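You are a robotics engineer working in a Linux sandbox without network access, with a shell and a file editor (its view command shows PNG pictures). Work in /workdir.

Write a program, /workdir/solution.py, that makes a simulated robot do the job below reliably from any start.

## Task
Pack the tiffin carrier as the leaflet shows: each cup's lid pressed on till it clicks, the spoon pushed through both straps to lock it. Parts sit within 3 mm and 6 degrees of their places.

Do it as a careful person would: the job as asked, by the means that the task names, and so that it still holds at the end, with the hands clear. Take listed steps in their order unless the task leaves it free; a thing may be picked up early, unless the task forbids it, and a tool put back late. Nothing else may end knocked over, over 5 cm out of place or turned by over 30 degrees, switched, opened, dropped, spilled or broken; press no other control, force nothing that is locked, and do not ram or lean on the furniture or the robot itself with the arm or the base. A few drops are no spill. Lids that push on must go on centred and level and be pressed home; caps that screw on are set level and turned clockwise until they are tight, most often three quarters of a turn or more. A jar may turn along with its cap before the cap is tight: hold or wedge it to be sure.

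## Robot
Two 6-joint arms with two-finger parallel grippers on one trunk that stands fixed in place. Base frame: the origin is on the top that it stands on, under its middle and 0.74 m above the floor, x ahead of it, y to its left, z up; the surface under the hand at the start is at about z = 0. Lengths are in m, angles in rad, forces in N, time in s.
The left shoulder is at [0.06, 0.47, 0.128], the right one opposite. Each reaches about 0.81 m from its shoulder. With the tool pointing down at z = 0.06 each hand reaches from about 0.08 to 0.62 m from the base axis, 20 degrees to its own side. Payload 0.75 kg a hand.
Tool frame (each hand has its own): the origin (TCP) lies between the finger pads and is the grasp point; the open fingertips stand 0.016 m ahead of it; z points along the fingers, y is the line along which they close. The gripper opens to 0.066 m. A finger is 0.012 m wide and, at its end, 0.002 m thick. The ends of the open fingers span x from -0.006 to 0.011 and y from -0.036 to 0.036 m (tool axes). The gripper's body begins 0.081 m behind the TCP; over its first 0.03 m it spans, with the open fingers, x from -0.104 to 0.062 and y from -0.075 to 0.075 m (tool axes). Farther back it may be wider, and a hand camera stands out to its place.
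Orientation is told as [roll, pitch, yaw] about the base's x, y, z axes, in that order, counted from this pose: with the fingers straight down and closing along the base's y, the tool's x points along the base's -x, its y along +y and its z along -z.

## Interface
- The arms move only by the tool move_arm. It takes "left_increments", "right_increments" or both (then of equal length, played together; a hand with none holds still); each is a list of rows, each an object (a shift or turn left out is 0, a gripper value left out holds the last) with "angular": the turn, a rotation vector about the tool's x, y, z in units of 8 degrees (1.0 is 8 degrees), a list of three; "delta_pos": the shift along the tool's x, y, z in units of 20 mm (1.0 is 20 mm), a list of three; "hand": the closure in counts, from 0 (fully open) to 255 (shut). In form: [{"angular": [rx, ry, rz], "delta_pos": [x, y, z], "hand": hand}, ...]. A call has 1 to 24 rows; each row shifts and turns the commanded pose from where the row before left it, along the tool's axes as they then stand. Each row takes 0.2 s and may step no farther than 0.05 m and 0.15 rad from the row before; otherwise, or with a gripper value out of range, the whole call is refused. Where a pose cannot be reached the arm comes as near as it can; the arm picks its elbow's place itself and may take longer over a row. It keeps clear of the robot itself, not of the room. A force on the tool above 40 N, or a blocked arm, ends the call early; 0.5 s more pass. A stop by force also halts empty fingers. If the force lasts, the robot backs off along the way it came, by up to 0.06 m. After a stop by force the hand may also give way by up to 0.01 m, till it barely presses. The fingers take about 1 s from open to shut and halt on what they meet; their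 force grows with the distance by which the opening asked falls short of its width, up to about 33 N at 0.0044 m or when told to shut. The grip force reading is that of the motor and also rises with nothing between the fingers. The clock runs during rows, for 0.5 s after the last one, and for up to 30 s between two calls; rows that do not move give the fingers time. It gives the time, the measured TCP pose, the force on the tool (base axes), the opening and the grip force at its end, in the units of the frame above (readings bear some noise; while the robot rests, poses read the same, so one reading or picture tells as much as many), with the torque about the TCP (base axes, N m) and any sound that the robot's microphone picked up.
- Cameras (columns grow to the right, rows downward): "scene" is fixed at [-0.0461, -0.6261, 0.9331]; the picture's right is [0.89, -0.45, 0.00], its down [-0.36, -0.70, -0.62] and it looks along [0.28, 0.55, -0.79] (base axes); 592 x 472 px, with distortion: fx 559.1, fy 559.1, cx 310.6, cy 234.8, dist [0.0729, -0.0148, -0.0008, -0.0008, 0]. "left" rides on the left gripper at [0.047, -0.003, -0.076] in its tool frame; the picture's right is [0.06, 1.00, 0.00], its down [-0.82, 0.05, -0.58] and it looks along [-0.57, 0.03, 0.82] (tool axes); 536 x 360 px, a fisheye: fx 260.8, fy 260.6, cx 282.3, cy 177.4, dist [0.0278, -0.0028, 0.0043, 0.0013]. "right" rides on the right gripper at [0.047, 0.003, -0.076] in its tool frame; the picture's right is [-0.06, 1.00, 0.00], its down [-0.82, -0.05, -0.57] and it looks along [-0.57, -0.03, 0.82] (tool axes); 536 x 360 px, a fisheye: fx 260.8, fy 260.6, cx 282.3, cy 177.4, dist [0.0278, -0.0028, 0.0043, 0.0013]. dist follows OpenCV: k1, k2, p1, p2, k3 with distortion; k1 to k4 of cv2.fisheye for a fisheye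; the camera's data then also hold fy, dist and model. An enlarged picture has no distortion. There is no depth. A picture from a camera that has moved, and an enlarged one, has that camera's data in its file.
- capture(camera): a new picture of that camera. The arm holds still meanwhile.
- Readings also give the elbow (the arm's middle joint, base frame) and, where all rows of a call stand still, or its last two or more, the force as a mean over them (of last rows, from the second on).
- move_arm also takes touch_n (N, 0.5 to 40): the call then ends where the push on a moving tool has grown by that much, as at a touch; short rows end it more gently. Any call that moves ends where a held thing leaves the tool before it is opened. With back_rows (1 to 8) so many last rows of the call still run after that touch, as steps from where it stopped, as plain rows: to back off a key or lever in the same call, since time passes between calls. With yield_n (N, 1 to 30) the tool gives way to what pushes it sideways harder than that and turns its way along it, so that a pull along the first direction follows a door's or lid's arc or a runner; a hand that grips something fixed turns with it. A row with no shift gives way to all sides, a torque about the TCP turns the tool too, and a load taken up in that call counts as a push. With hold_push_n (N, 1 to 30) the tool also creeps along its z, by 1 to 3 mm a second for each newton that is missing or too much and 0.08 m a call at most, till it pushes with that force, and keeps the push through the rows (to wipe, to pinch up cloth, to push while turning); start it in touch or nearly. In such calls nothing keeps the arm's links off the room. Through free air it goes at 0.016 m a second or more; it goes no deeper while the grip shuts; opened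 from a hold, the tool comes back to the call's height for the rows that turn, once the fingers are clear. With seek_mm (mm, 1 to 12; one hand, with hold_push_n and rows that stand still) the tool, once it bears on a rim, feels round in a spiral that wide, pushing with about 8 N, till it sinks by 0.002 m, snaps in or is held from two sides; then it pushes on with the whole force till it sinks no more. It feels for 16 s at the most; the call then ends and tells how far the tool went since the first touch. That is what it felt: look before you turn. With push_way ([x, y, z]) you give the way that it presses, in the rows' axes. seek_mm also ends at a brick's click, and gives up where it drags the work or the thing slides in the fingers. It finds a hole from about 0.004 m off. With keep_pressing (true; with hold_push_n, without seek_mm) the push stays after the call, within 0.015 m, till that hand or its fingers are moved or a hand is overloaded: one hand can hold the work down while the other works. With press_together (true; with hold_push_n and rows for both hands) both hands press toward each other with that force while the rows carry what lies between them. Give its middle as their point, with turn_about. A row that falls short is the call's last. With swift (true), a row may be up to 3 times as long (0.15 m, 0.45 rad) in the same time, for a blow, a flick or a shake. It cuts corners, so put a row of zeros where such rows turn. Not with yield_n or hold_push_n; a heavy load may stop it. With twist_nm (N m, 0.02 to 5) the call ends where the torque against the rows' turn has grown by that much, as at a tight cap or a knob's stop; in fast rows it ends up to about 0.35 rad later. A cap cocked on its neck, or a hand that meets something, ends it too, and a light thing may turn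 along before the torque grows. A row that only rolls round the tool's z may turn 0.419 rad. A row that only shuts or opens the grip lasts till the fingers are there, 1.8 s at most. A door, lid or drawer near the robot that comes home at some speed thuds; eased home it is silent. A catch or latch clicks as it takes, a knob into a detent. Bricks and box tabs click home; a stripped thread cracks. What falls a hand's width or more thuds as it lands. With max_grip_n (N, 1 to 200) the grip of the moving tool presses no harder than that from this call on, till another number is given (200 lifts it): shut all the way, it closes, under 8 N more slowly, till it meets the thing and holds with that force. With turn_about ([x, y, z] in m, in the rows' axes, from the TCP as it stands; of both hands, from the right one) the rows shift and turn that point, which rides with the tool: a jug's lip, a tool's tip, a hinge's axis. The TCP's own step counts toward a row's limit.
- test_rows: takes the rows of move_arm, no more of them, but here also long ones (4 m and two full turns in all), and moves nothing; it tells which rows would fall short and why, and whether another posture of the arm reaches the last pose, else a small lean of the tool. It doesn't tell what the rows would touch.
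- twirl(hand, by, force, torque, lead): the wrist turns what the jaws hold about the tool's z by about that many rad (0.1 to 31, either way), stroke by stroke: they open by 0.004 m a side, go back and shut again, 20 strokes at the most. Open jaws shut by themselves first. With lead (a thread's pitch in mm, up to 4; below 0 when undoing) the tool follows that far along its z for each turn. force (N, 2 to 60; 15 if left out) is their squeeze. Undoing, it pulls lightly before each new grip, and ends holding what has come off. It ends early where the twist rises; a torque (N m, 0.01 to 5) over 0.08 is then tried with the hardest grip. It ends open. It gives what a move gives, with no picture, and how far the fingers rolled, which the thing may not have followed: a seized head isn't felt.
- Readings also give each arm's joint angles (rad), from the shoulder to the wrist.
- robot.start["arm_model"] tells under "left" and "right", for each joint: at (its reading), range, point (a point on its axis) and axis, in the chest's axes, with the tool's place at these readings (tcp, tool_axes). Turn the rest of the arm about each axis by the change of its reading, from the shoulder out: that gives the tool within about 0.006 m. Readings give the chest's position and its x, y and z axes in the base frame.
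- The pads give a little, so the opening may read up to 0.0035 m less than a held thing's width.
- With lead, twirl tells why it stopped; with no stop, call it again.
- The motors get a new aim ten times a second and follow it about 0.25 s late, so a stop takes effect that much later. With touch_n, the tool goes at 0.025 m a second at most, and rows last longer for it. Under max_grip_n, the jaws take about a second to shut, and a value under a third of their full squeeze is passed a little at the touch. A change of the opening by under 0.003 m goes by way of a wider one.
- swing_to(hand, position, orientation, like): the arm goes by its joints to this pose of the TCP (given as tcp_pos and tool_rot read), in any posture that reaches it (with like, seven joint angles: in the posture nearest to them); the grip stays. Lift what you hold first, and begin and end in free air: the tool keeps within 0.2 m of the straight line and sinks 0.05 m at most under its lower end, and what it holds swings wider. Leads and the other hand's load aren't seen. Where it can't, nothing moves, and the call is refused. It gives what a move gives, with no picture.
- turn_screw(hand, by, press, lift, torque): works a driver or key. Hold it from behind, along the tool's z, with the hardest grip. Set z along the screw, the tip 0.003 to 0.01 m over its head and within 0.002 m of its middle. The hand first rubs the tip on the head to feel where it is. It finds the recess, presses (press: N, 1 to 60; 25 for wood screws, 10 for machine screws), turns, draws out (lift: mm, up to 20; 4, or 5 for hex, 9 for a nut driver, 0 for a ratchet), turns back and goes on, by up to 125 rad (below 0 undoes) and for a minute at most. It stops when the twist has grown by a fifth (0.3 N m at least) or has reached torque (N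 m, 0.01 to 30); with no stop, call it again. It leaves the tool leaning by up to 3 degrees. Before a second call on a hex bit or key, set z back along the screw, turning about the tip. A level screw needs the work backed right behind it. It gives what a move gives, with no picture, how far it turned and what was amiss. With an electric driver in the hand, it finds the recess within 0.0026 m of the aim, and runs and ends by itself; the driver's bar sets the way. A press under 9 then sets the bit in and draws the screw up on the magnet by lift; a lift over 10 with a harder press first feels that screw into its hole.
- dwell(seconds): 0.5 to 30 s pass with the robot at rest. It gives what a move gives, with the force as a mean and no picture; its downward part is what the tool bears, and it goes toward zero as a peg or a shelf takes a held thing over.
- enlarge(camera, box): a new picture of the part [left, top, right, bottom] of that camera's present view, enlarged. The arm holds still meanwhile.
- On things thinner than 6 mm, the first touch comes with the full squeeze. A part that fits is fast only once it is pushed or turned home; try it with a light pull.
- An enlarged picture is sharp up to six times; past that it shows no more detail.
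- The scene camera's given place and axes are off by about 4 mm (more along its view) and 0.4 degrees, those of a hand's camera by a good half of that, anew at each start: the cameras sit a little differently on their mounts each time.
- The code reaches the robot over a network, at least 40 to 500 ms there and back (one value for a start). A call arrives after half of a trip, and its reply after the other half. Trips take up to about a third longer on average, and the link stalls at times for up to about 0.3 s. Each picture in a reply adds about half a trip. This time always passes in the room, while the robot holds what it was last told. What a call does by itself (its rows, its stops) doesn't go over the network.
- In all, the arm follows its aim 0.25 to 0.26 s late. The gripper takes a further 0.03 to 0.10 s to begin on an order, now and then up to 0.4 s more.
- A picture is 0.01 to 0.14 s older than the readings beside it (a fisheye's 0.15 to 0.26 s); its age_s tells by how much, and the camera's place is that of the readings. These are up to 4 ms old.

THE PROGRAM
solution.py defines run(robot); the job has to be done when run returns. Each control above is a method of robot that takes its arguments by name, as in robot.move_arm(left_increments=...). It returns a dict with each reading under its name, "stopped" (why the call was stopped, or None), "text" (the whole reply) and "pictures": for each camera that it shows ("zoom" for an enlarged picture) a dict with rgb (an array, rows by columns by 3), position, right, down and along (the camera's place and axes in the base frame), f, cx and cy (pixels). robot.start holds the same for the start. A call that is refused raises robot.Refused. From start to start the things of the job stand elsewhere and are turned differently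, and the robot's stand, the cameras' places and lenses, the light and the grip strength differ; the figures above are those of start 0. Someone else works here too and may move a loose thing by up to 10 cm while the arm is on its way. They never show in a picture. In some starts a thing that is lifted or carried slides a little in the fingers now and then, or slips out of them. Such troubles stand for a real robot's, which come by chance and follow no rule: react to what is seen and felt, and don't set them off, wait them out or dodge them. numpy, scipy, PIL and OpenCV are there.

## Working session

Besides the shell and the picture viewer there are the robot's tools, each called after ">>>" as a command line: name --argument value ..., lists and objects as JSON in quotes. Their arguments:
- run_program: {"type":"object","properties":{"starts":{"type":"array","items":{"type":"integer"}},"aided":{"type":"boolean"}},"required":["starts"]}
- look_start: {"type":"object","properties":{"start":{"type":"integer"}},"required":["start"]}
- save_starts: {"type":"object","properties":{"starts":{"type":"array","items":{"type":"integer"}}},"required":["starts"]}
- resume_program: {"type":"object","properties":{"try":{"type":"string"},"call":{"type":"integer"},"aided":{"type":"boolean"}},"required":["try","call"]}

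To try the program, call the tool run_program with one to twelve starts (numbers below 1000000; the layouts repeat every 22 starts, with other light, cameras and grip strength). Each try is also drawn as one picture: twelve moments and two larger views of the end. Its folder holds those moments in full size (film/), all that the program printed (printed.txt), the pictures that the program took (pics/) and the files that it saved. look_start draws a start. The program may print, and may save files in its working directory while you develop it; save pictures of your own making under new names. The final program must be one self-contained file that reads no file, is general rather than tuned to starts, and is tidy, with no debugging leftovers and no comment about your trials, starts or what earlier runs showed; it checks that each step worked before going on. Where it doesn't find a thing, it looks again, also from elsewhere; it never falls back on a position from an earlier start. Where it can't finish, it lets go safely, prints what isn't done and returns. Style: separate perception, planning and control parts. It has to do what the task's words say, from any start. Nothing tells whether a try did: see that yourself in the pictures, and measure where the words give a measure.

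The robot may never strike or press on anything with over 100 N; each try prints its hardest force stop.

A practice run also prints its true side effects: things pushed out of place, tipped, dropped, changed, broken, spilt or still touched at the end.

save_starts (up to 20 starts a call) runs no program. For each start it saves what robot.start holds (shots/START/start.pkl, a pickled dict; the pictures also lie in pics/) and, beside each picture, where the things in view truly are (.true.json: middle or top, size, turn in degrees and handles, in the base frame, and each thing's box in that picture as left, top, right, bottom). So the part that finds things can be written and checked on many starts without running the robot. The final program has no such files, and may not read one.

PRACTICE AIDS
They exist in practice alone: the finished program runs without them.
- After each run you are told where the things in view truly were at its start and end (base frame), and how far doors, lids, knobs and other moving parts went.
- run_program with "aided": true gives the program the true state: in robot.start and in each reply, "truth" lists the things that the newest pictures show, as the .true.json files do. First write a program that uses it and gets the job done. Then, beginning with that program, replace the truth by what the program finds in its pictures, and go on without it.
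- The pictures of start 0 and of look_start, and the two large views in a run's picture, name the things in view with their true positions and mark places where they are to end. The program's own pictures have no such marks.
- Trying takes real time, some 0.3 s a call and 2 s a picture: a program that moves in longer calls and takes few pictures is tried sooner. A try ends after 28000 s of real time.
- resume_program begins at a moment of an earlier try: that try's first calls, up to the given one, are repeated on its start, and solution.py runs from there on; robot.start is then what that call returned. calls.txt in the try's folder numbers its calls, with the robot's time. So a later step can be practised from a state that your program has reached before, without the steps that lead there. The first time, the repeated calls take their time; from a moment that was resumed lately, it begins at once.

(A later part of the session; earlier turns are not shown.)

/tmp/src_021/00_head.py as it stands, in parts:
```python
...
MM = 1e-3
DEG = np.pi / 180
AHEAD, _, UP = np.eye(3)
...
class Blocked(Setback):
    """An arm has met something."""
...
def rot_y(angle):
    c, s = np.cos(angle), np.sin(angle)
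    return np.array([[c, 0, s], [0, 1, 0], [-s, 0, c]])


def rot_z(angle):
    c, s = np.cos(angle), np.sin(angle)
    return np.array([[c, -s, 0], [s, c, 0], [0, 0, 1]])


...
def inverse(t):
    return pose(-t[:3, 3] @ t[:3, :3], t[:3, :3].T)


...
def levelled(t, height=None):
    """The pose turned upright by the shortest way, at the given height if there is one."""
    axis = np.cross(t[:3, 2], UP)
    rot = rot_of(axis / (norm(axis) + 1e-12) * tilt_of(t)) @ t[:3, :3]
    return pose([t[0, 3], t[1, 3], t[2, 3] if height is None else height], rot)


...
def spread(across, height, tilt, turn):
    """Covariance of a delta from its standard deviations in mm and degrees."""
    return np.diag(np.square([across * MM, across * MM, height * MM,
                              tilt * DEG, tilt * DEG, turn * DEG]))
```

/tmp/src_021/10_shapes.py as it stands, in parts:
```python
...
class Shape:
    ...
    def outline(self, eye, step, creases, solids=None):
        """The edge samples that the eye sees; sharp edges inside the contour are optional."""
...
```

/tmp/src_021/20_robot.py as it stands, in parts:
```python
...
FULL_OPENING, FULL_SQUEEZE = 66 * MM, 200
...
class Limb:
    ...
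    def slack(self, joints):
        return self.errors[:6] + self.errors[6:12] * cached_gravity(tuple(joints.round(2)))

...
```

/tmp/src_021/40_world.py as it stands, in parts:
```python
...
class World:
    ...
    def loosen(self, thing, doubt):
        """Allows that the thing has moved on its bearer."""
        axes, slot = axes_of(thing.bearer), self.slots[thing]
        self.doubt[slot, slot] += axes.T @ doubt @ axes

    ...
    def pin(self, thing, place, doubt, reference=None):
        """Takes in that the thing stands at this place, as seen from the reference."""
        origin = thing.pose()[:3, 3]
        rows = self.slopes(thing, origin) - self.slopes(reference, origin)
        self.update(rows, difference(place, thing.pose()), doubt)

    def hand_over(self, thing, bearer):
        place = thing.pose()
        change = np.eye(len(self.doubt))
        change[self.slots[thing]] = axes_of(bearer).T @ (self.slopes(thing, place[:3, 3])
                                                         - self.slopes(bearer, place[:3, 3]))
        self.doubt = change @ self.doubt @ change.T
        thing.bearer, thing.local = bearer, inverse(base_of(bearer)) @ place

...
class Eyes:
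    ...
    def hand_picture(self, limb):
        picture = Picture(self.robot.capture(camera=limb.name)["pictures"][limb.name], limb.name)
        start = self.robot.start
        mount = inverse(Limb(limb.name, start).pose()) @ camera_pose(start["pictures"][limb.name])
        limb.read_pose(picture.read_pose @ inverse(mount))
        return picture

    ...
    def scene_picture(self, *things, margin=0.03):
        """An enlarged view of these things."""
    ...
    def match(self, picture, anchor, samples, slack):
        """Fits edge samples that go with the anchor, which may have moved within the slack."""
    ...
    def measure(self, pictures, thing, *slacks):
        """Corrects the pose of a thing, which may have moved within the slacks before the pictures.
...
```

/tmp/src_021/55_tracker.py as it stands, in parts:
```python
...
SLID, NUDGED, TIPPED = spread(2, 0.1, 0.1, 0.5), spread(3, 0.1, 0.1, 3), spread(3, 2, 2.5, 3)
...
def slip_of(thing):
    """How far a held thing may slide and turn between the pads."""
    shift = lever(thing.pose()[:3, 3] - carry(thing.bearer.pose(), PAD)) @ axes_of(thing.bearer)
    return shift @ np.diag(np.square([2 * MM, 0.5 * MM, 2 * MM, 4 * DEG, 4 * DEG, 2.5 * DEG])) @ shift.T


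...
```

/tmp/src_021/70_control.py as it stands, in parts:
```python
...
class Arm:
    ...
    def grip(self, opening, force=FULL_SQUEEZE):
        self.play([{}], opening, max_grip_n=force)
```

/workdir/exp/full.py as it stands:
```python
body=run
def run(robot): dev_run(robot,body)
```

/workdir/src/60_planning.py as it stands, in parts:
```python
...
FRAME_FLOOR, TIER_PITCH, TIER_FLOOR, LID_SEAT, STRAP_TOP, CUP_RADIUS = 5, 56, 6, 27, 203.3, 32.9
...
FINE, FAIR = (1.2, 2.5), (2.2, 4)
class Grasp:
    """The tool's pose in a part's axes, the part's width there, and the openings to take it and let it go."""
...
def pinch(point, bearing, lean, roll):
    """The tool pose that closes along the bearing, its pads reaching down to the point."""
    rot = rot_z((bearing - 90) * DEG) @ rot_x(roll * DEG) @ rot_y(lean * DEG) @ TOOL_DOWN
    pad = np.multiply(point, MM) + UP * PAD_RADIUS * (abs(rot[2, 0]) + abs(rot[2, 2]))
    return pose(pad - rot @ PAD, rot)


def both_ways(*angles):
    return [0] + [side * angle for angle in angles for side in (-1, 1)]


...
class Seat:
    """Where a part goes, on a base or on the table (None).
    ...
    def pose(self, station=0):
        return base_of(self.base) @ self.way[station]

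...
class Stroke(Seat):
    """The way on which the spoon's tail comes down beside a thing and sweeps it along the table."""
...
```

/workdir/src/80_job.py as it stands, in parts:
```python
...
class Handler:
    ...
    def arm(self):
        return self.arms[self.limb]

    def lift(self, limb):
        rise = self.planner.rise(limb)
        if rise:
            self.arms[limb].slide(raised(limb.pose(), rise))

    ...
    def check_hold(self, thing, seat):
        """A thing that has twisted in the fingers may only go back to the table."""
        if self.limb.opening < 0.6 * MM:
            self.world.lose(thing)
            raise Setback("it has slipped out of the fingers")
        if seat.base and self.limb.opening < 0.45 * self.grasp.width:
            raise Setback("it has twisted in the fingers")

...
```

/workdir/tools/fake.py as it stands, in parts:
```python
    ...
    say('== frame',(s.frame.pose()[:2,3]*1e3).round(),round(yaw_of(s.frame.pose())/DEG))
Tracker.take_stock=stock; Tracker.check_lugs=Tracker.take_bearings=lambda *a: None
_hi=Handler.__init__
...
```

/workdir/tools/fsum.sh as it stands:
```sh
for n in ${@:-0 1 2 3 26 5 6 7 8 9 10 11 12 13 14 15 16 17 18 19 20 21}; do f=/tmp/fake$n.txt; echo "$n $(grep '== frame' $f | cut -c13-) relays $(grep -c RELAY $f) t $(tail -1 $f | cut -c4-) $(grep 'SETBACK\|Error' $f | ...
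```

```bash
cd /workdir; grep -h "arm stopped" runs/*/dev.txt | sed 's/^.*arm stopped//' | sed 's/[0-9.]\+/N/g' | sort | uniq -c; grep -h "== plan" /tmp/fake*.txt | grep spoon | cut -c1-150 | head -50
```

```text
      2  in row N (left hand): the held thing left the tool; the commanded pose is now the measured one ['heard: thud', 'stopped in row N (left hand): the held thing left the tool; the commanded pose is now the measured one']
      4  in row N (left hand): the held thing left the tool; the commanded pose is now the measured one ['stopped in row N (left hand): the held thing left the tool; the commanded pose is now the measured one']
      2  in row N (right hand): the arm was blocked (upper arm on something outside); the commanded pose is now the measured one ['right hand out of reach, approached as far as the arm can: row N (row N: joint N at its end (N is at the shoulder); short by N m and N rad)', 'the right upper arm leant on something, up to N N', 'hardest press of base, trunk or arm so far: N N', 'stopped in row N (right hand): the arm was blocked (upper arm on something outside); the commanded pose is now the measured one']
     15  in row N (right hand): the arm was blocked (upper arm on something outside); the commanded pose is now the measured one ['the right upper arm leant on something, up to N N', 'hardest press of base, trunk or arm so far: N N', 'stopped in row N (right hand): the arm was blocked (upper arm on something outside); the commanded pose is now the measured one']
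      4  in row N (right hand): the arm was blocked; the commanded pose is now the measured one ['stopped in row N (right hand): the arm was blocked; the commanded pose is now the measured one']
      1  in row N (right hand): the arm was blocked; the commanded pose is now the measured one ['stops so far: N', 'stopped in row N (right hand): the arm was blocked; the commanded pose is now the measured one']
      8  in row N (right hand): the force on the tool passed its limit at N N (the readings are from after the stop); the commanded pose is now the measured one ['the right upper arm leant on something, up to N N', 'hardest press of base, trunk or arm so far: N N', 'stopped in row N (right hand): the force on the tool passed its limit at N N (the readings are from after the stop); the commanded pose is now the measured one']
      3  in row N (right hand): the held thing left the tool; the commanded pose is now the measured one ['stopped in row N (right hand): the held thing left the tool; the commanded pose is now the measured one']
      6 : stopped in row N (left hand): the held thing left the tool; the commanded pose is now the measured one
     17 : stopped in row N (right hand): the arm was blocked (upper arm on something outside); the commanded pose is now the measured one
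      5 : stopped in row N (right hand): the arm was blocked; the commanded pose is now the measured one
      8 : stopped in row N (right hand): the force on the tool passed its limit at N N (the readings are from after the stop); the commanded pose is now the measured one
      3 : stopped in row N (right hand): the held thing left the tool; the commanded pose is now the measured one
493  1115 == plan spoon at [ 505. -151.] by right cost 4.5/0.0 w 13 lean -0 RELAY [300.  -0.] cpu 3
515  1166 == plan spoon at [300.  -0.] by left cost 1.1/0.0 w 13 lean 1 cpu 0
522  1204 == plan spoon at [ 499. -255.] by right cost 4.6/0.0 w 13 lean 0 RELAY [220. -40.] cpu 3
545  1263 == plan spoon at [220. -40.] by left cost 1.1/0.0 w 13 lean 1 cpu 0
498  1137 == plan spoon at [ 510. -172.] by right cost 4.5/0.0 w 13 lean -0 RELAY [260.  -0.] cpu 3
520  1189 == plan spoon at [260.  -0.] by left cost 1.1/0.0 w 13 lean 1 cpu 0
101   220 == plan spoon at [511.   3.] by right cost 22.3/12.3 w 13 lean -48 RELAY [ 654. -193.] cpu 14
421   955 == plan spoon at [180. 120.] by left cost 1.5/0.0 w 13 lean 1 cpu 0
366   795 == plan spoon at [520.  20.] by right cost 8.1/1.9 w 13 lean -28 RELAY [300.  -0.] cpu 3
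389   851 == plan spoon at [300.   0.] by left cost 1.2/0.0 w 13 lean 1 cpu 0
471  1063 == plan spoon at [ 505. -158.] by right cost 4.5/0.0 w 13 lean 0 RELAY [300.  -0.] cpu 3
492  1112 == plan spoon at [300.  -0.] by left cost 1.1/0.0 w 13 lean 1 cpu 0
398   896 == plan spoon at [580. -56.] by right cost 28.5/16.0 w 13 lean -0 RELAY [220.  -0.] cpu 2
421   952 == plan spoon at [220.   0.] by left cost 1.2/0.0 w 13 lean 1 cpu 0
396   872 == plan spoon at [518. -78.] by right cost 6.0/1.0 w 13 lean -15 RELAY [260.  -0.] cpu 3
417   922 == plan spoon at [260.  -0.] by left cost 1.1/0.0 w 13 lean 1 cpu 0
369   809 == plan spoon at [495. -18.] by right cost 5.7/1.0 w 13 lean -15 RELAY [260.  -0.] cpu 3
390   860 == plan spoon at [260.   0.] by left cost 1.1/0.0 w 13 lean 1 cpu 0
599  1381 == plan spoon at [ 490. -266.] by right cost 4.6/0.0 w 13 lean 0 RELAY [220.  -0.] cpu 3
623  1442 == plan spoon at [220.   0.] by left cost 1.1/0.0 w 13 lean 1 cpu 0
550  1271 == plan spoon at [ 520. -189.] by right cost 4.8/0.0 w 13 lean 0 RELAY [220.  -0.] cpu 3
573  1326 == plan spoon at [220.  -0.] by left cost 1.1/0.0 w 13 lean 1 cpu 0
448  1001 == plan spoon at [ 614. -114.] by right cost 27.9/16.0 w 13 lean -0 RELAY [220.  40.] cpu 3
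471  1058 == plan spoon at [220.  40.] by left cost 1.4/0.0 w 13 lean 1 cpu 0
469  1061 == plan spoon at [ 513. -150.] by right cost 4.5/0.0 w 13 lean 0 RELAY [300.  -0.] cpu 3
490  1110 == plan spoon at [300.  -0.] by left cost 1.1/0.0 w 13 lean 1 cpu 0
407   903 == plan spoon at [ 495. -178.] by right cost 4.6/0.0 w 13 lean 0 RELAY [220.  -0.] cpu 4
429   955 == plan spoon at [220.  -0.] by left cost 1.2/0.0 w 13 lean 1 cpu 0
365   788 == plan spoon at [505.  54.] by right cost 8.0/1.9 w 13 lean -28 RELAY [300.  -0.] cpu 3
388   844 == plan spoon at [300.   0.] by left cost 1.3/0.0 w 13 lean 1 cpu 0
400   907 == plan spoon at [504. -52.] by right cost 5.6/1.0 w 13 lean -15 RELAY [260.  -0.] cpu 3
421   957 == plan spoon at [260.  -0.] by left cost 1.2/0.0 w 13 lean 1 cpu 0
365   793 == plan spoon at [550.  74.] by right cost 9.1/3.0 w 13 lean -45 RELAY [260.  -0.] cpu 3
386   846 == plan spoon at [260.  -0.] by left cost 1.3/0.0 w 13 lean 1 cpu 0
500  1149 == plan spoon at [ 475. -219.] by right cost 4.5/0.0 w 13 lean 0 RELAY [220.  -0.] cpu 4
522  1200 == plan spoon at [220.  -0.] by left cost 1.1/0.0 w 13 lean 1 cpu 0
419   931 == plan spoon at [ 516. -156.] by right cost 4.8/0.0 w 13 lean 0 RELAY [220. -40.] cpu 3
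440   980 == plan spoon at [220. -40.] by left cost 1.4/0.0 w 13 lean 1 cpu 0
521  1190 == plan spoon at [ 527. -133.] by right cost 4.9/0.0 w 13 lean 0 RELAY [220.  -0.] cpu 3
544  1245 == plan spoon at [220.  -0.] by left cost 1.2/0.0 w 13 lean 1 cpu 0
327   719 == plan spoon at [507.  -0.] by right cost 3.3/2.5 w 13 lean -38 RELAY [519.  31.] cpu 0
404   900 == plan spoon at [180.   0.] by left cost 1.3/0.0 w 13 lean 1 cpu 0
400   892 == plan spoon at [514. -67.] by right cost 5.7/1.0 w 13 lean -15 RELAY [260.  -0.] cpu 3
421   943 == plan spoon at [260.  -0.] by left cost 1.1/0.0 w 13 lean 1 cpu 0
```

```bash
cd /workdir; cp -r src /tmp/src_023; cat > /tmp/e1.py <<'EOF'
import sys
sys.path.insert(0,'tools'); from sub import sub
# grasps
sub('60','''    def __init__(self, tool, width, opening, release, cost=0):
        self.tool, self.width, self.opening, self.release, self.cost = tool, width, opening, release, cost

    @property
    def force(self):
        """Fingers that close at a slant squeeze gently, lest the part flips."""
        return 10 if abs(self.tool[2, 1]) > np.sin(14.5 * DEG) else FULL_SQUEEZE
''','''    def __init__(self, tool, width, opening, release, cost=0, force=FULL_SQUEEZE):
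        self.tool, self.width, self.opening, self.release = tool, width, opening, release
        self.cost, self.force = cost, force
''')
sub('60','''    """Leaning costs something, and so does a poor view of the part from the hand's camera."""
    def family(point, bearings, leans, sizes, cost=0, roll=0):
        return [Grasp(pinch(point, bearing, lean, roll), *np.multiply(sizes, MM), cost + abs(lean) / 15)
                for bearing in bearings for lean in leans]
''','''    """Leaning and rolling cost something, and so does a poor view of the part from the hand's camera.

    Fingers that close on the spoon at a slant squeeze gently, lest it flips.
    """
    def family(point, bearings, leans, sizes, cost=0, roll=0, force=FULL_SQUEEZE):
        return [Grasp(pinch(point, bearing, lean, roll), *np.multiply(sizes, MM),
                      cost + abs(lean) / 15 * (1 + cost * bool(roll)), force)
                for bearing in bearings for lean in leans]
''')
sub('60','''                   for grasp in family(neck, [bearing], leans, sizes, cost + (roll / 5) ** 2, roll)]
''','''                   for grasp in family(neck, [bearing], leans, sizes, cost + (roll / 5) ** 2, roll,
                                       10 if roll else FULL_SQUEEZE)]
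''')
# stroke
sub('60','''    """The way on which the spoon's tail comes down beside a thing and sweeps it along the table."""

    LEEWAY = 10 * MM

    def __init__(self, thing, yaw, length):
        side, start = np.sign(length), pose(levelled(thing.pose(), 0)[:3, 3], rot_z(yaw))
        offsets = (0, length - 20 * side, 0), (0, length / 2 - 30 * side, 0), (0, -42 * side, 0), (0, -42 * side, 55)
        super().__init__(None, start @ pose(UP * 14 * MM, rot_y(-8 * DEG)) @ pose(AHEAD * 80 * MM),
                         dict.fromkeys(offsets, (3, 5)), forces=())
        self.track = [start @ pose([0, y * MM, 0]) for y in np.linspace(0, length, 8)]
''','''    """The way on which the spoon's tail comes down beside a thing and sweeps it along an arc."""

    LEEWAY = 10 * MM

    def __init__(self, thing, yaw, length, radius):
        def swept(share):
            return pivot @ pose(rot=rot_z(-share * length / radius)) @ pose(-AHEAD * radius * MM)

        pivot = pose(levelled(thing.pose(), 0)[:3, 3], rot_z(yaw)) @ pose(AHEAD * radius * MM)
        offsets = [(0, -behind * np.sign(length), up) for behind, up in ((20, 0), (28, 0), (30, 0), (42, 0), (42, 55))]
        super().__init__(None, pose(UP * 14 * MM, rot_y(-8 * DEG)) @ pose(AHEAD * 80 * MM),
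                         dict.fromkeys(offsets, (3, 5)), forces=())
        self.way = [swept(share) @ place for share, place in zip((1, 2 / 3, 1 / 3, 0, 0), self.way)]
        self.track = [swept(share) for share in np.linspace(0, 1, 8)]
''')
sub('60','''        for yaw, length in itertools.product(both_ways(*range(10, 80, 10)), both_ways(80, 130, 180, 230)[1:]):
            stroke = Stroke(thing, (180 + yaw) * DEG, length)
''','''        yaws, lengths = np.radians(both_ways(*range(10, 80, 10))) + np.pi, both_ways(80, 130, 180, 230)[1:]
        for arc in itertools.product(yaws, lengths, (250, 1000)):
            stroke = Stroke(thing, *arc)
''')
sub('60','stations, forces=(3,))','stations, forces=(3,), tight=AHEAD)')
sub('60','''    """Once the lid is on, the cup is set right by it."""
''','''    """A lid keeps off the dish's rim on its way down. Once it is on, the cup is set right by it."""
''')
sub('60','''    return Seat(cup, pose(UP * LID_SEAT * MM), {0: (2.2, 4.5), 8: FINE, 20: FAIR, 40: FAIR},
                forces=(4, 7, 11, 15), then=closed)
''','''    inward = {tuple(rot_z(bearing) @ offset): FAIR for offset in ((-4, 0, 17), (-5, 0, 40))}
    return Seat(cup, pose(UP * LID_SEAT * MM), {0: (2.2, 4.5), 8: FINE, **inward}, forces=(4, 7, 11, 15),
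                then=closed)
''')
sub('60','''    def holds(self, thing):
''','''    def slant(self, thing):
        """How far the thing leans in the tight direction, as it does where its other side is caught."""
        return (inverse(self.pose()) @ thing.pose())[:2, 2] @ self.tight[:2]

    def holds(self, thing):
''')
# control
sub('70','''            raise Blocked(f"the arm stopped: {self.reply['stopped']}")
''','''            trouble = Setback if "left the tool" in self.reply["stopped"] else Blocked
            raise trouble(f"the arm {self.reply['stopped']}")
''')
# lead_in
sub('80','''        shift, shifts, advanced = 0, itertools.cycle((1.2, -1.2, 0, 2.4, -2.4, 0)), False
        try:
            for _ in range(len(seat.way) + 12):
''','''        shift, shifts = 0, itertools.cycle((1.2, -1.2, 0, 2.4, -2.4, 0))
        advanced, retreats = False, 0
        try:
            while retreats < 9:
''')
sub('80','''                elif advanced:
                    station, advanced, shift = station + 1, False, next(shifts)
                else:
                    station = min(station + 1, len(seat.way) - 1)
''','''                else:
                    if advanced and abs(seat.slant(thing)) > 2 * DEG:
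                        shift = np.clip(shift + 1.5 * np.sign(seat.slant(thing)), -2.4, 2.4)
                    elif advanced:
                        shift = next(shifts)
                    station, advanced, retreats = min(station + 1, len(seat.way) - 1), False, retreats + 1
''')
# pull test
sub('80','''            self.world.loosen(seat.base, SLID)
            self.world.pin(thing, seat.pose(), spread(0.2, 0.4, 0.5, 50), seat.base)
            self.world.hand_over(seat.base, thing)
''','''            self.tracker.join(thing, seat, SLID)
''')
sub('80','''                    if setbacks:
                        self.arm.grip(0, self.grasp.force)
''','''                    if setbacks:
                        self.arm.grip(0, self.grasp.force)
                    if setbacks and seat.then and self.pull_test(thing, seat):
                        seat = seat.then
''')
sub('80','''    def let_go(self, thing, seat):
''','''    def pull_test(self, lid, seat):
        """A click may go unheard: the lid is on if its cup comes up with it."""
        self.lift(self.limb)
        self.check_hold(lid, seat)
        return self.tracker.cup_hangs(self.limb, lid, seat)

    def let_go(self, thing, seat):
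''')
sub('55','''    def see_off(self, limb, thing, seat):
''','''    def join(self, lid, seat, slack):
        """Takes in that a lid is fast on its cup, which may have moved within the slack."""
        self.world.loosen(seat.base, slack)
        self.world.pin(lid, seat.pose(), spread(0.2, 0.4, 0.5, 50), seat.base)
        self.world.hand_over(seat.base, lid)

    def cup_hangs(self, limb, lid, seat):
        """Tells whether the cup hangs under the lifted lid rather than stands where it stood."""
        def evidence(picture):
            samples = eyes.outline(picture, cup)[0]
            samples = samples[samples[:, 0, 2] < lid.pose()[2, 3] - 8 * MM]
            return len(samples) > 10 and (eyes.match(picture, cup, samples, SLID / 4).quality - 0.55) * len(samples)

        eyes, cup, scores = self.eyes, seat.base, []
        pictures = [eyes.hand_picture(limb), eyes.scene_picture(lid, self.frame)]
        eyes.measure(pictures, lid, slip_of(lid), 9 * slip_of(lid))
        for local in inverse(cup.bearer.pose()) @ lid.pose() @ inverse(seat.way[0]), cup.local:
            cup.local = local
            scores.append(sum(map(evidence, pictures)))
        if scores[0] > scores[1] + 15:
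            self.join(lid, seat, spread(10, 100, 10, 0))
        return cup.bearer is lid

    def see_off(self, limb, thing, seat):
''')
EOF
python3 /tmp/e1.py; grep -n "class Fit" -A32 src/30_vision.py | head -70; cat tools/build.sh; grep -n "stroke" -B1 -A3 tools/dev.py
```

```text
168:class Fit:
169-    """Finds the delta, about an origin, that lays edge samples onto a picture's edges.
170-
171-    `quality` is the share of samples that met an edge. `rows @ delta = values` is what
172-    the picture says, scaled to unit noise; only so many samples count as independent.
173-    """
174-
175-    INDEPENDENT = 20
176-
177-    def __init__(self, picture, camera, samples, origin, doubt):
178-        self.picture, self.view = picture, inverse(camera)
179-        self.samples, self.origin = samples, origin
180-        self.doubt = doubt + spread(0.05, 0.05, 0.02, 0.02)
181-        self.pixel = np.median(norm(samples[:, 0] - camera[:3, 3])) / picture.lens.focal[0]
182-        self.tolerance = np.hypot(0.6, 0.25 * MM / self.pixel)
183-        self.delta = np.zeros(6)
184-        self.search()
185-        self.refine()
186-
187-    def projection(self, delta):
188-        """Pixels, outward normals and the pixels' derivatives by the delta."""
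189-        def project(points):
190-            return self.picture.lens.project(carry(self.view, points))
191-        rot = rot_of(delta[3:])
192-        arms = (self.samples[:, 0] - self.origin) @ rot.T
193-        points = self.origin + delta[:3] + arms
194-        pixels = project(points)
195-        by_shift = np.stack([project(points + e * 1e-6) - pixels for e in np.eye(3)], axis=2) / 1e-6
196-        tangents = np.einsum("nij,nj->ni", by_shift, self.samples[:, 1] @ rot.T)
197-        outward = np.einsum("nij,nj->ni", by_shift, self.samples[:, 2:].sum(axis=1) @ rot.T)
198-        normals = unit(tangents[:, ::-1] * [1, -1])
199-        normals *= np.where((normals * outward).sum(axis=1) < 0, -1, 1)[:, None]
200-        return pixels, normals, np.concatenate([by_shift, np.cross(arms[:, None], by_shift)], axis=2)
#!/bin/bash
# build.sh final | build.sh [experiment.py]
cd /workdir
if [ "$1" = final ]; then cat src/*.py > solution.py; else cat src/*.py tools/dev.py ${1:-exp/full.py} > solution.py; fi
python3 -m py_compile solution.py && wc -l solution.py
58-wrap(Arm,'grip',lambda s,r,b,o,*a,**k: say('  grip %.1f -> %.1f'%(o*1e3,s.limb.opening*1e3),s.reply[s.limb.name+'_grasp_force']))
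59:wrap(Planner,'stroke',lambda s,r,b,*a: say('== stroke',r.track[0][:2,3]*1e3,r.track[-1][:2,3]*1e3,'yaw %.0f'%(yaw_of(r.pose())/DEG),'cpu %.0f'%(time.process_time()-b)),lambda *a: time.process_time())
60-def desc(thing,tr):
61-    if not tr.limb: return thing.kind+' NONE'
62-    T=thing.pose()@tr.turn@tr.grasp.tool
```

```bash
cd /workdir; export OMP_NUM_THREADS=1 OPENBLAS_NUM_THREADS=1; sed -i 's/Tracker.check_lugs=Tracker.take_bearings=/Tracker.check_lugs=Tracker.cup_hangs=Tracker.take_bearings=/' tools/fake.py; mkdir -p /tmp/fold; cp /tmp/fake*.txt /tmp/fold/; tools/build.sh; time python3 tools/fake.py >/dev/null; bash tools/fsum.sh; grep -h "== stroke\|== plan spoon" /tmp/fake8.txt /tmp/fake11.txt /tmp/fake14.txt /tmp/fake19.txt; for n in 0 1 2 3 26 5 6 7 8 9 10 11 12 13 14 15 16 17 18 19 20 21; do echo $n $(grep -h "plan cover" /tmp/fold/fake$n.txt | cut -d']' -f2-) '|' $(grep -h "plan cover" /tmp/fake$n.txt | cut -d']' -f2-); done
```

```text
2339 solution.py
0  frame [370. 163.] 13 relays 6 t   1240 cpu 26 
1  frame [362.  55.] 87 relays 5 t   1341 cpu 41 
2  frame [376. 152.] 81 relays 5 t   1191 cpu 25 
3  frame [352. 290.] 69 relays 1 t    927 cpu 17 
26  frame [375. 248.] 75 relays 2 t   1039 cpu 20 
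5  frame [371. 100.] 83 relays 6 t   1281 cpu 30 
6  frame [184. 151.] 79 relays 4 t   1130 cpu 30 
7  frame [385. 104.] 68 relays 7 t   1328 cpu 38 
8  frame [386. 268.] -53 relays 0 t    720 cpu 15  1 th' is not defined. Did you m 
9  frame [400. 203.] -87 relays 2 t   1023 cpu 27 
10  frame [370. 128.] -84 relays 6 t   1281 cpu 33 
11  frame [429. 279.] 20 relays 0 t    220 cpu 4  1 th' is not defined. Did you m 
12  frame [201. 302.] 9 relays 1 t    925 cpu 21 
13  frame [354. 149.] 80 relays 5 t   1195 cpu 29 
14  frame [381. 227.] 87 relays 2 t   1033 cpu 24 
15  frame [363. 229.] -81 relays 2 t   1003 cpu 21 
16  frame [475. 286.] -67 relays 1 t    936 cpu 21 
17  frame [389.  77.] -86 relays 8 t   1486 cpu 50 
18  frame [347. 121.] -87 relays 8 t   1406 cpu 39 
19  frame [367. 136.] 63 relays 4 t   1146 cpu 27 
20  frame [273. 150.] 4 relays 3 t   1069 cpu 29 
21  frame [183. 318.] 3 relays 1 t    919 cpu 21 
398   896 == plan spoon at [580. -56.] by right cost 28.5/16.0 w 13 lean -0 RELAY [220.  -0.] cpu 2
421   952 == plan spoon at [220.   0.] by left cost 1.2/0.0 w 13 lean 1 cpu 0
448  1003 == plan spoon at [ 614. -114.] by right cost 27.9/16.0 w 13 lean -0 RELAY [220.  40.] cpu 3
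471  1060 == plan spoon at [220.  40.] by left cost 1.4/0.0 w 13 lean 1 cpu 0
0 by left cost 0.2/0.0 w 8 lean -0 cpu 0 | by left cost 0.2/0.0 w 8 lean -0 cpu 0
1 by left cost 2.2/1.9 w 8 lean 28 cpu 0 | by left cost 2.2/1.9 w 8 lean 28 cpu 0
2 by left cost 0.5/0.0 w 8 lean 0 cpu 0 | by left cost 0.5/0.0 w 8 lean 0 cpu 0
3 by left cost 0.2/0.0 w 8 lean 0 cpu 0 | by left cost 0.2/0.0 w 8 lean 0 cpu 0
26 by left cost 0.3/0.0 w 8 lean 0 cpu 0 | by left cost 0.3/0.0 w 8 lean 0 cpu 0
5 by left cost 1.5/1.0 w 8 lean -15 cpu 0 | by left cost 1.5/1.0 w 8 lean -15 cpu 0
6 by left cost 0.4/0.0 w 8 lean -0 cpu 0 | by left cost 0.4/0.0 w 8 lean -0 cpu 0
7 by left cost 1.5/1.0 w 8 lean -15 cpu 0 | by left cost 1.5/1.0 w 8 lean -15 cpu 0
8 by left cost 0.8/0.0 w 8 lean -0 cpu 0 |
9 by left cost 3.7/2.8 w 8 lean 0 cpu 0 | by left cost 3.7/2.8 w 8 lean 0 cpu 0
10 by left cost 1.2/0.0 w 8 lean -0 cpu 0 | by left cost 1.2/0.0 w 8 lean -0 cpu 0
11 by left cost 0.2/0.0 w 8 lean -0 cpu 0 |
12 by left cost 0.2/0.0 w 8 lean -0 cpu 0 | by left cost 0.2/0.0 w 8 lean -0 cpu 0
13 by left cost 0.3/0.0 w 8 lean -0 cpu 0 | by left cost 0.3/0.0 w 8 lean -0 cpu 0
14 by left cost 0.1/0.0 w 8 lean -0 cpu 0 | by left cost 0.1/0.0 w 8 lean -0 cpu 0
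15 by left cost 0.2/0.0 w 8 lean -0 cpu 0 | by left cost 0.2/0.0 w 8 lean -0 cpu 0
16 by left cost 1.0/0.0 w 8 lean -0 cpu 0 | by left cost 1.0/0.0 w 8 lean -0 cpu 0
17 by left cost 2.2/1.9 w 8 lean 28 cpu 0 | by left cost 2.2/1.9 w 8 lean 28 cpu 0
18 by left cost 3.4/2.8 w 8 lean -0 cpu 0 | by left cost 3.4/2.8 w 8 lean -0 cpu 0
19 by left cost 0.8/0.0 w 8 lean 0 cpu 0 | by left cost 0.8/0.0 w 8 lean 0 cpu 0
20 by left cost 0.1/0.0 w 8 lean 0 cpu 0 | by left cost 0.1/0.0 w 8 lean 0 cpu 0
21 by left cost 0.3/0.0 w 8 lean 0 cpu 0 | by left cost 0.3/0.0 w 8 lean 0 cpu 0
real	5m6.638s
user	9m49.528s
sys	0m0.373s
```

```bash
cd /workdir; export OMP_NUM_THREADS=1 OPENBLAS_NUM_THREADS=1; cat > /tmp/e2.py <<'EOF'
import sys
sys.path.insert(0,'tools'); from sub import sub
sub('60','''        for arc in itertools.product(yaws, lengths, (250, 1000)):
            stroke = Stroke(thing, *arc)
''','''        for yaw, length, radius in itertools.product(yaws, lengths, (250, 1000)):
            stroke = Stroke(thing, yaw, length, radius)
''')
EOF
python3 /tmp/e2.py; tools/build.sh; time python3 tools/fake.py 8 11 >/dev/null; bash tools/fsum.sh 8 11; grep -h "== stroke\|== plan spoon" -A0 /tmp/fake8.txt /tmp/fake11.txt;  grep -h "==" /tmp/fake8.txt /tmp/fake11.txt | grep -A3 stroke;  grep -h "==" /tmp/fold/fake8.txt /tmp/fold/fake11.txt | grep -A3 stroke
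```

```text
2339 solution.py
8  frame [386. 268.] -53 relays 3 t   1084 cpu 44 
11  frame [429. 279.] 20 relays 3 t   1075 cpu 37 
327   720 == stroke [682.2 -40.7] [ 521.5 -193.9] yaw 107 cpu 17
327   720 == plan spoon at [507.  -0.] by right cost 10.4/1.0 w 13 lean -15 RELAY [260.  -0.] cpu 6
--
350   775 == plan spoon at [260.   0.] by left cost 4.4/3.0 w 13 lean -44 RELAY [ 517. -112.] cpu 0
--
450  1016 == plan spoon at [140.   0.] by left cost 1.0/0.0 w 13 lean 1 cpu 0
--
101   220 == stroke [695.2  27.8] [ 596.7 -171.1] yaw 127 cpu 5
101   220 == plan spoon at [511.   3.] by right cost 11.4/1.9 w 13 lean -28 RELAY [100. 200.] cpu 5
--
125   279 == plan spoon at [100. 200.] by left cost 5.8/3.0 w 13 lean -44 RELAY [565. -96.] cpu 0
--
446  1018 == plan spoon at [180.  80.] by left cost 1.1/0.0 w 13 lean 1 cpu 0
327   720 == stroke [682.2 -40.7] [ 521.5 -193.9] yaw 107 cpu 17
327   720 == plan spoon at [507.  -0.] by right cost 10.4/1.0 w 13 lean -15 RELAY [260.  -0.] cpu 6
350   775 == plan spoon at [260.   0.] by left cost 4.4/3.0 w 13 lean -44 RELAY [ 517. -112.] cpu 0
384   866 == plan lid at [ 522. -194.] by right cost 4.2/0.0 w 12 lean 0 RELAY [220.  -0.] cpu 1
--
101   220 == stroke [695.2  27.8] [ 596.7 -171.1] yaw 127 cpu 5
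101   220 == plan spoon at [511.   3.] by right cost 11.4/1.9 w 13 lean -28 RELAY [100. 200.] cpu 5
125   279 == plan spoon at [100. 200.] by left cost 5.8/3.0 w 13 lean -44 RELAY [565. -96.] cpu 0
162   387 == plan pickle cup at [ 597. -171.] by right cost 8.1/1.6 w 3 lean -24 RELAY [340. -80.] cpu 4
327   719 == stroke [682.2 -40.7] [566.5  97.2] yaw -140 cpu 9
327   719 == plan spoon at [507.  -0.] by right cost 3.3/2.5 w 13 lean -38 RELAY [519.  31.] cpu 0
360   806 == plan lid at [566.  97.] by left cost 3.3/1.9 w 12 lean 28 cpu 1
382   853 == plan cover at [193. 768.] by left cost 0.8/0.0 w 8 lean -0 cpu 0
--
101   220 == stroke [695.2  27.8] [ 735.2 -198.7] yaw -170 cpu 3
101   220 == plan spoon at [511.   3.] by right cost 22.3/12.3 w 13 lean -48 RELAY [ 654. -193.] cpu 14
136   319 == plan pickle cup at [ 735. -199.] by right cost 11.7/3.6 w 54 lean -50 RELAY [300. -80.] cpu 5
156   369 == plan pickle cup at [300. -80.] by left cost 3.2/1.6 w 3 lean -24 cpu 1
real	0m44.968s
user	1m20.855s
sys	0m0.097s
```

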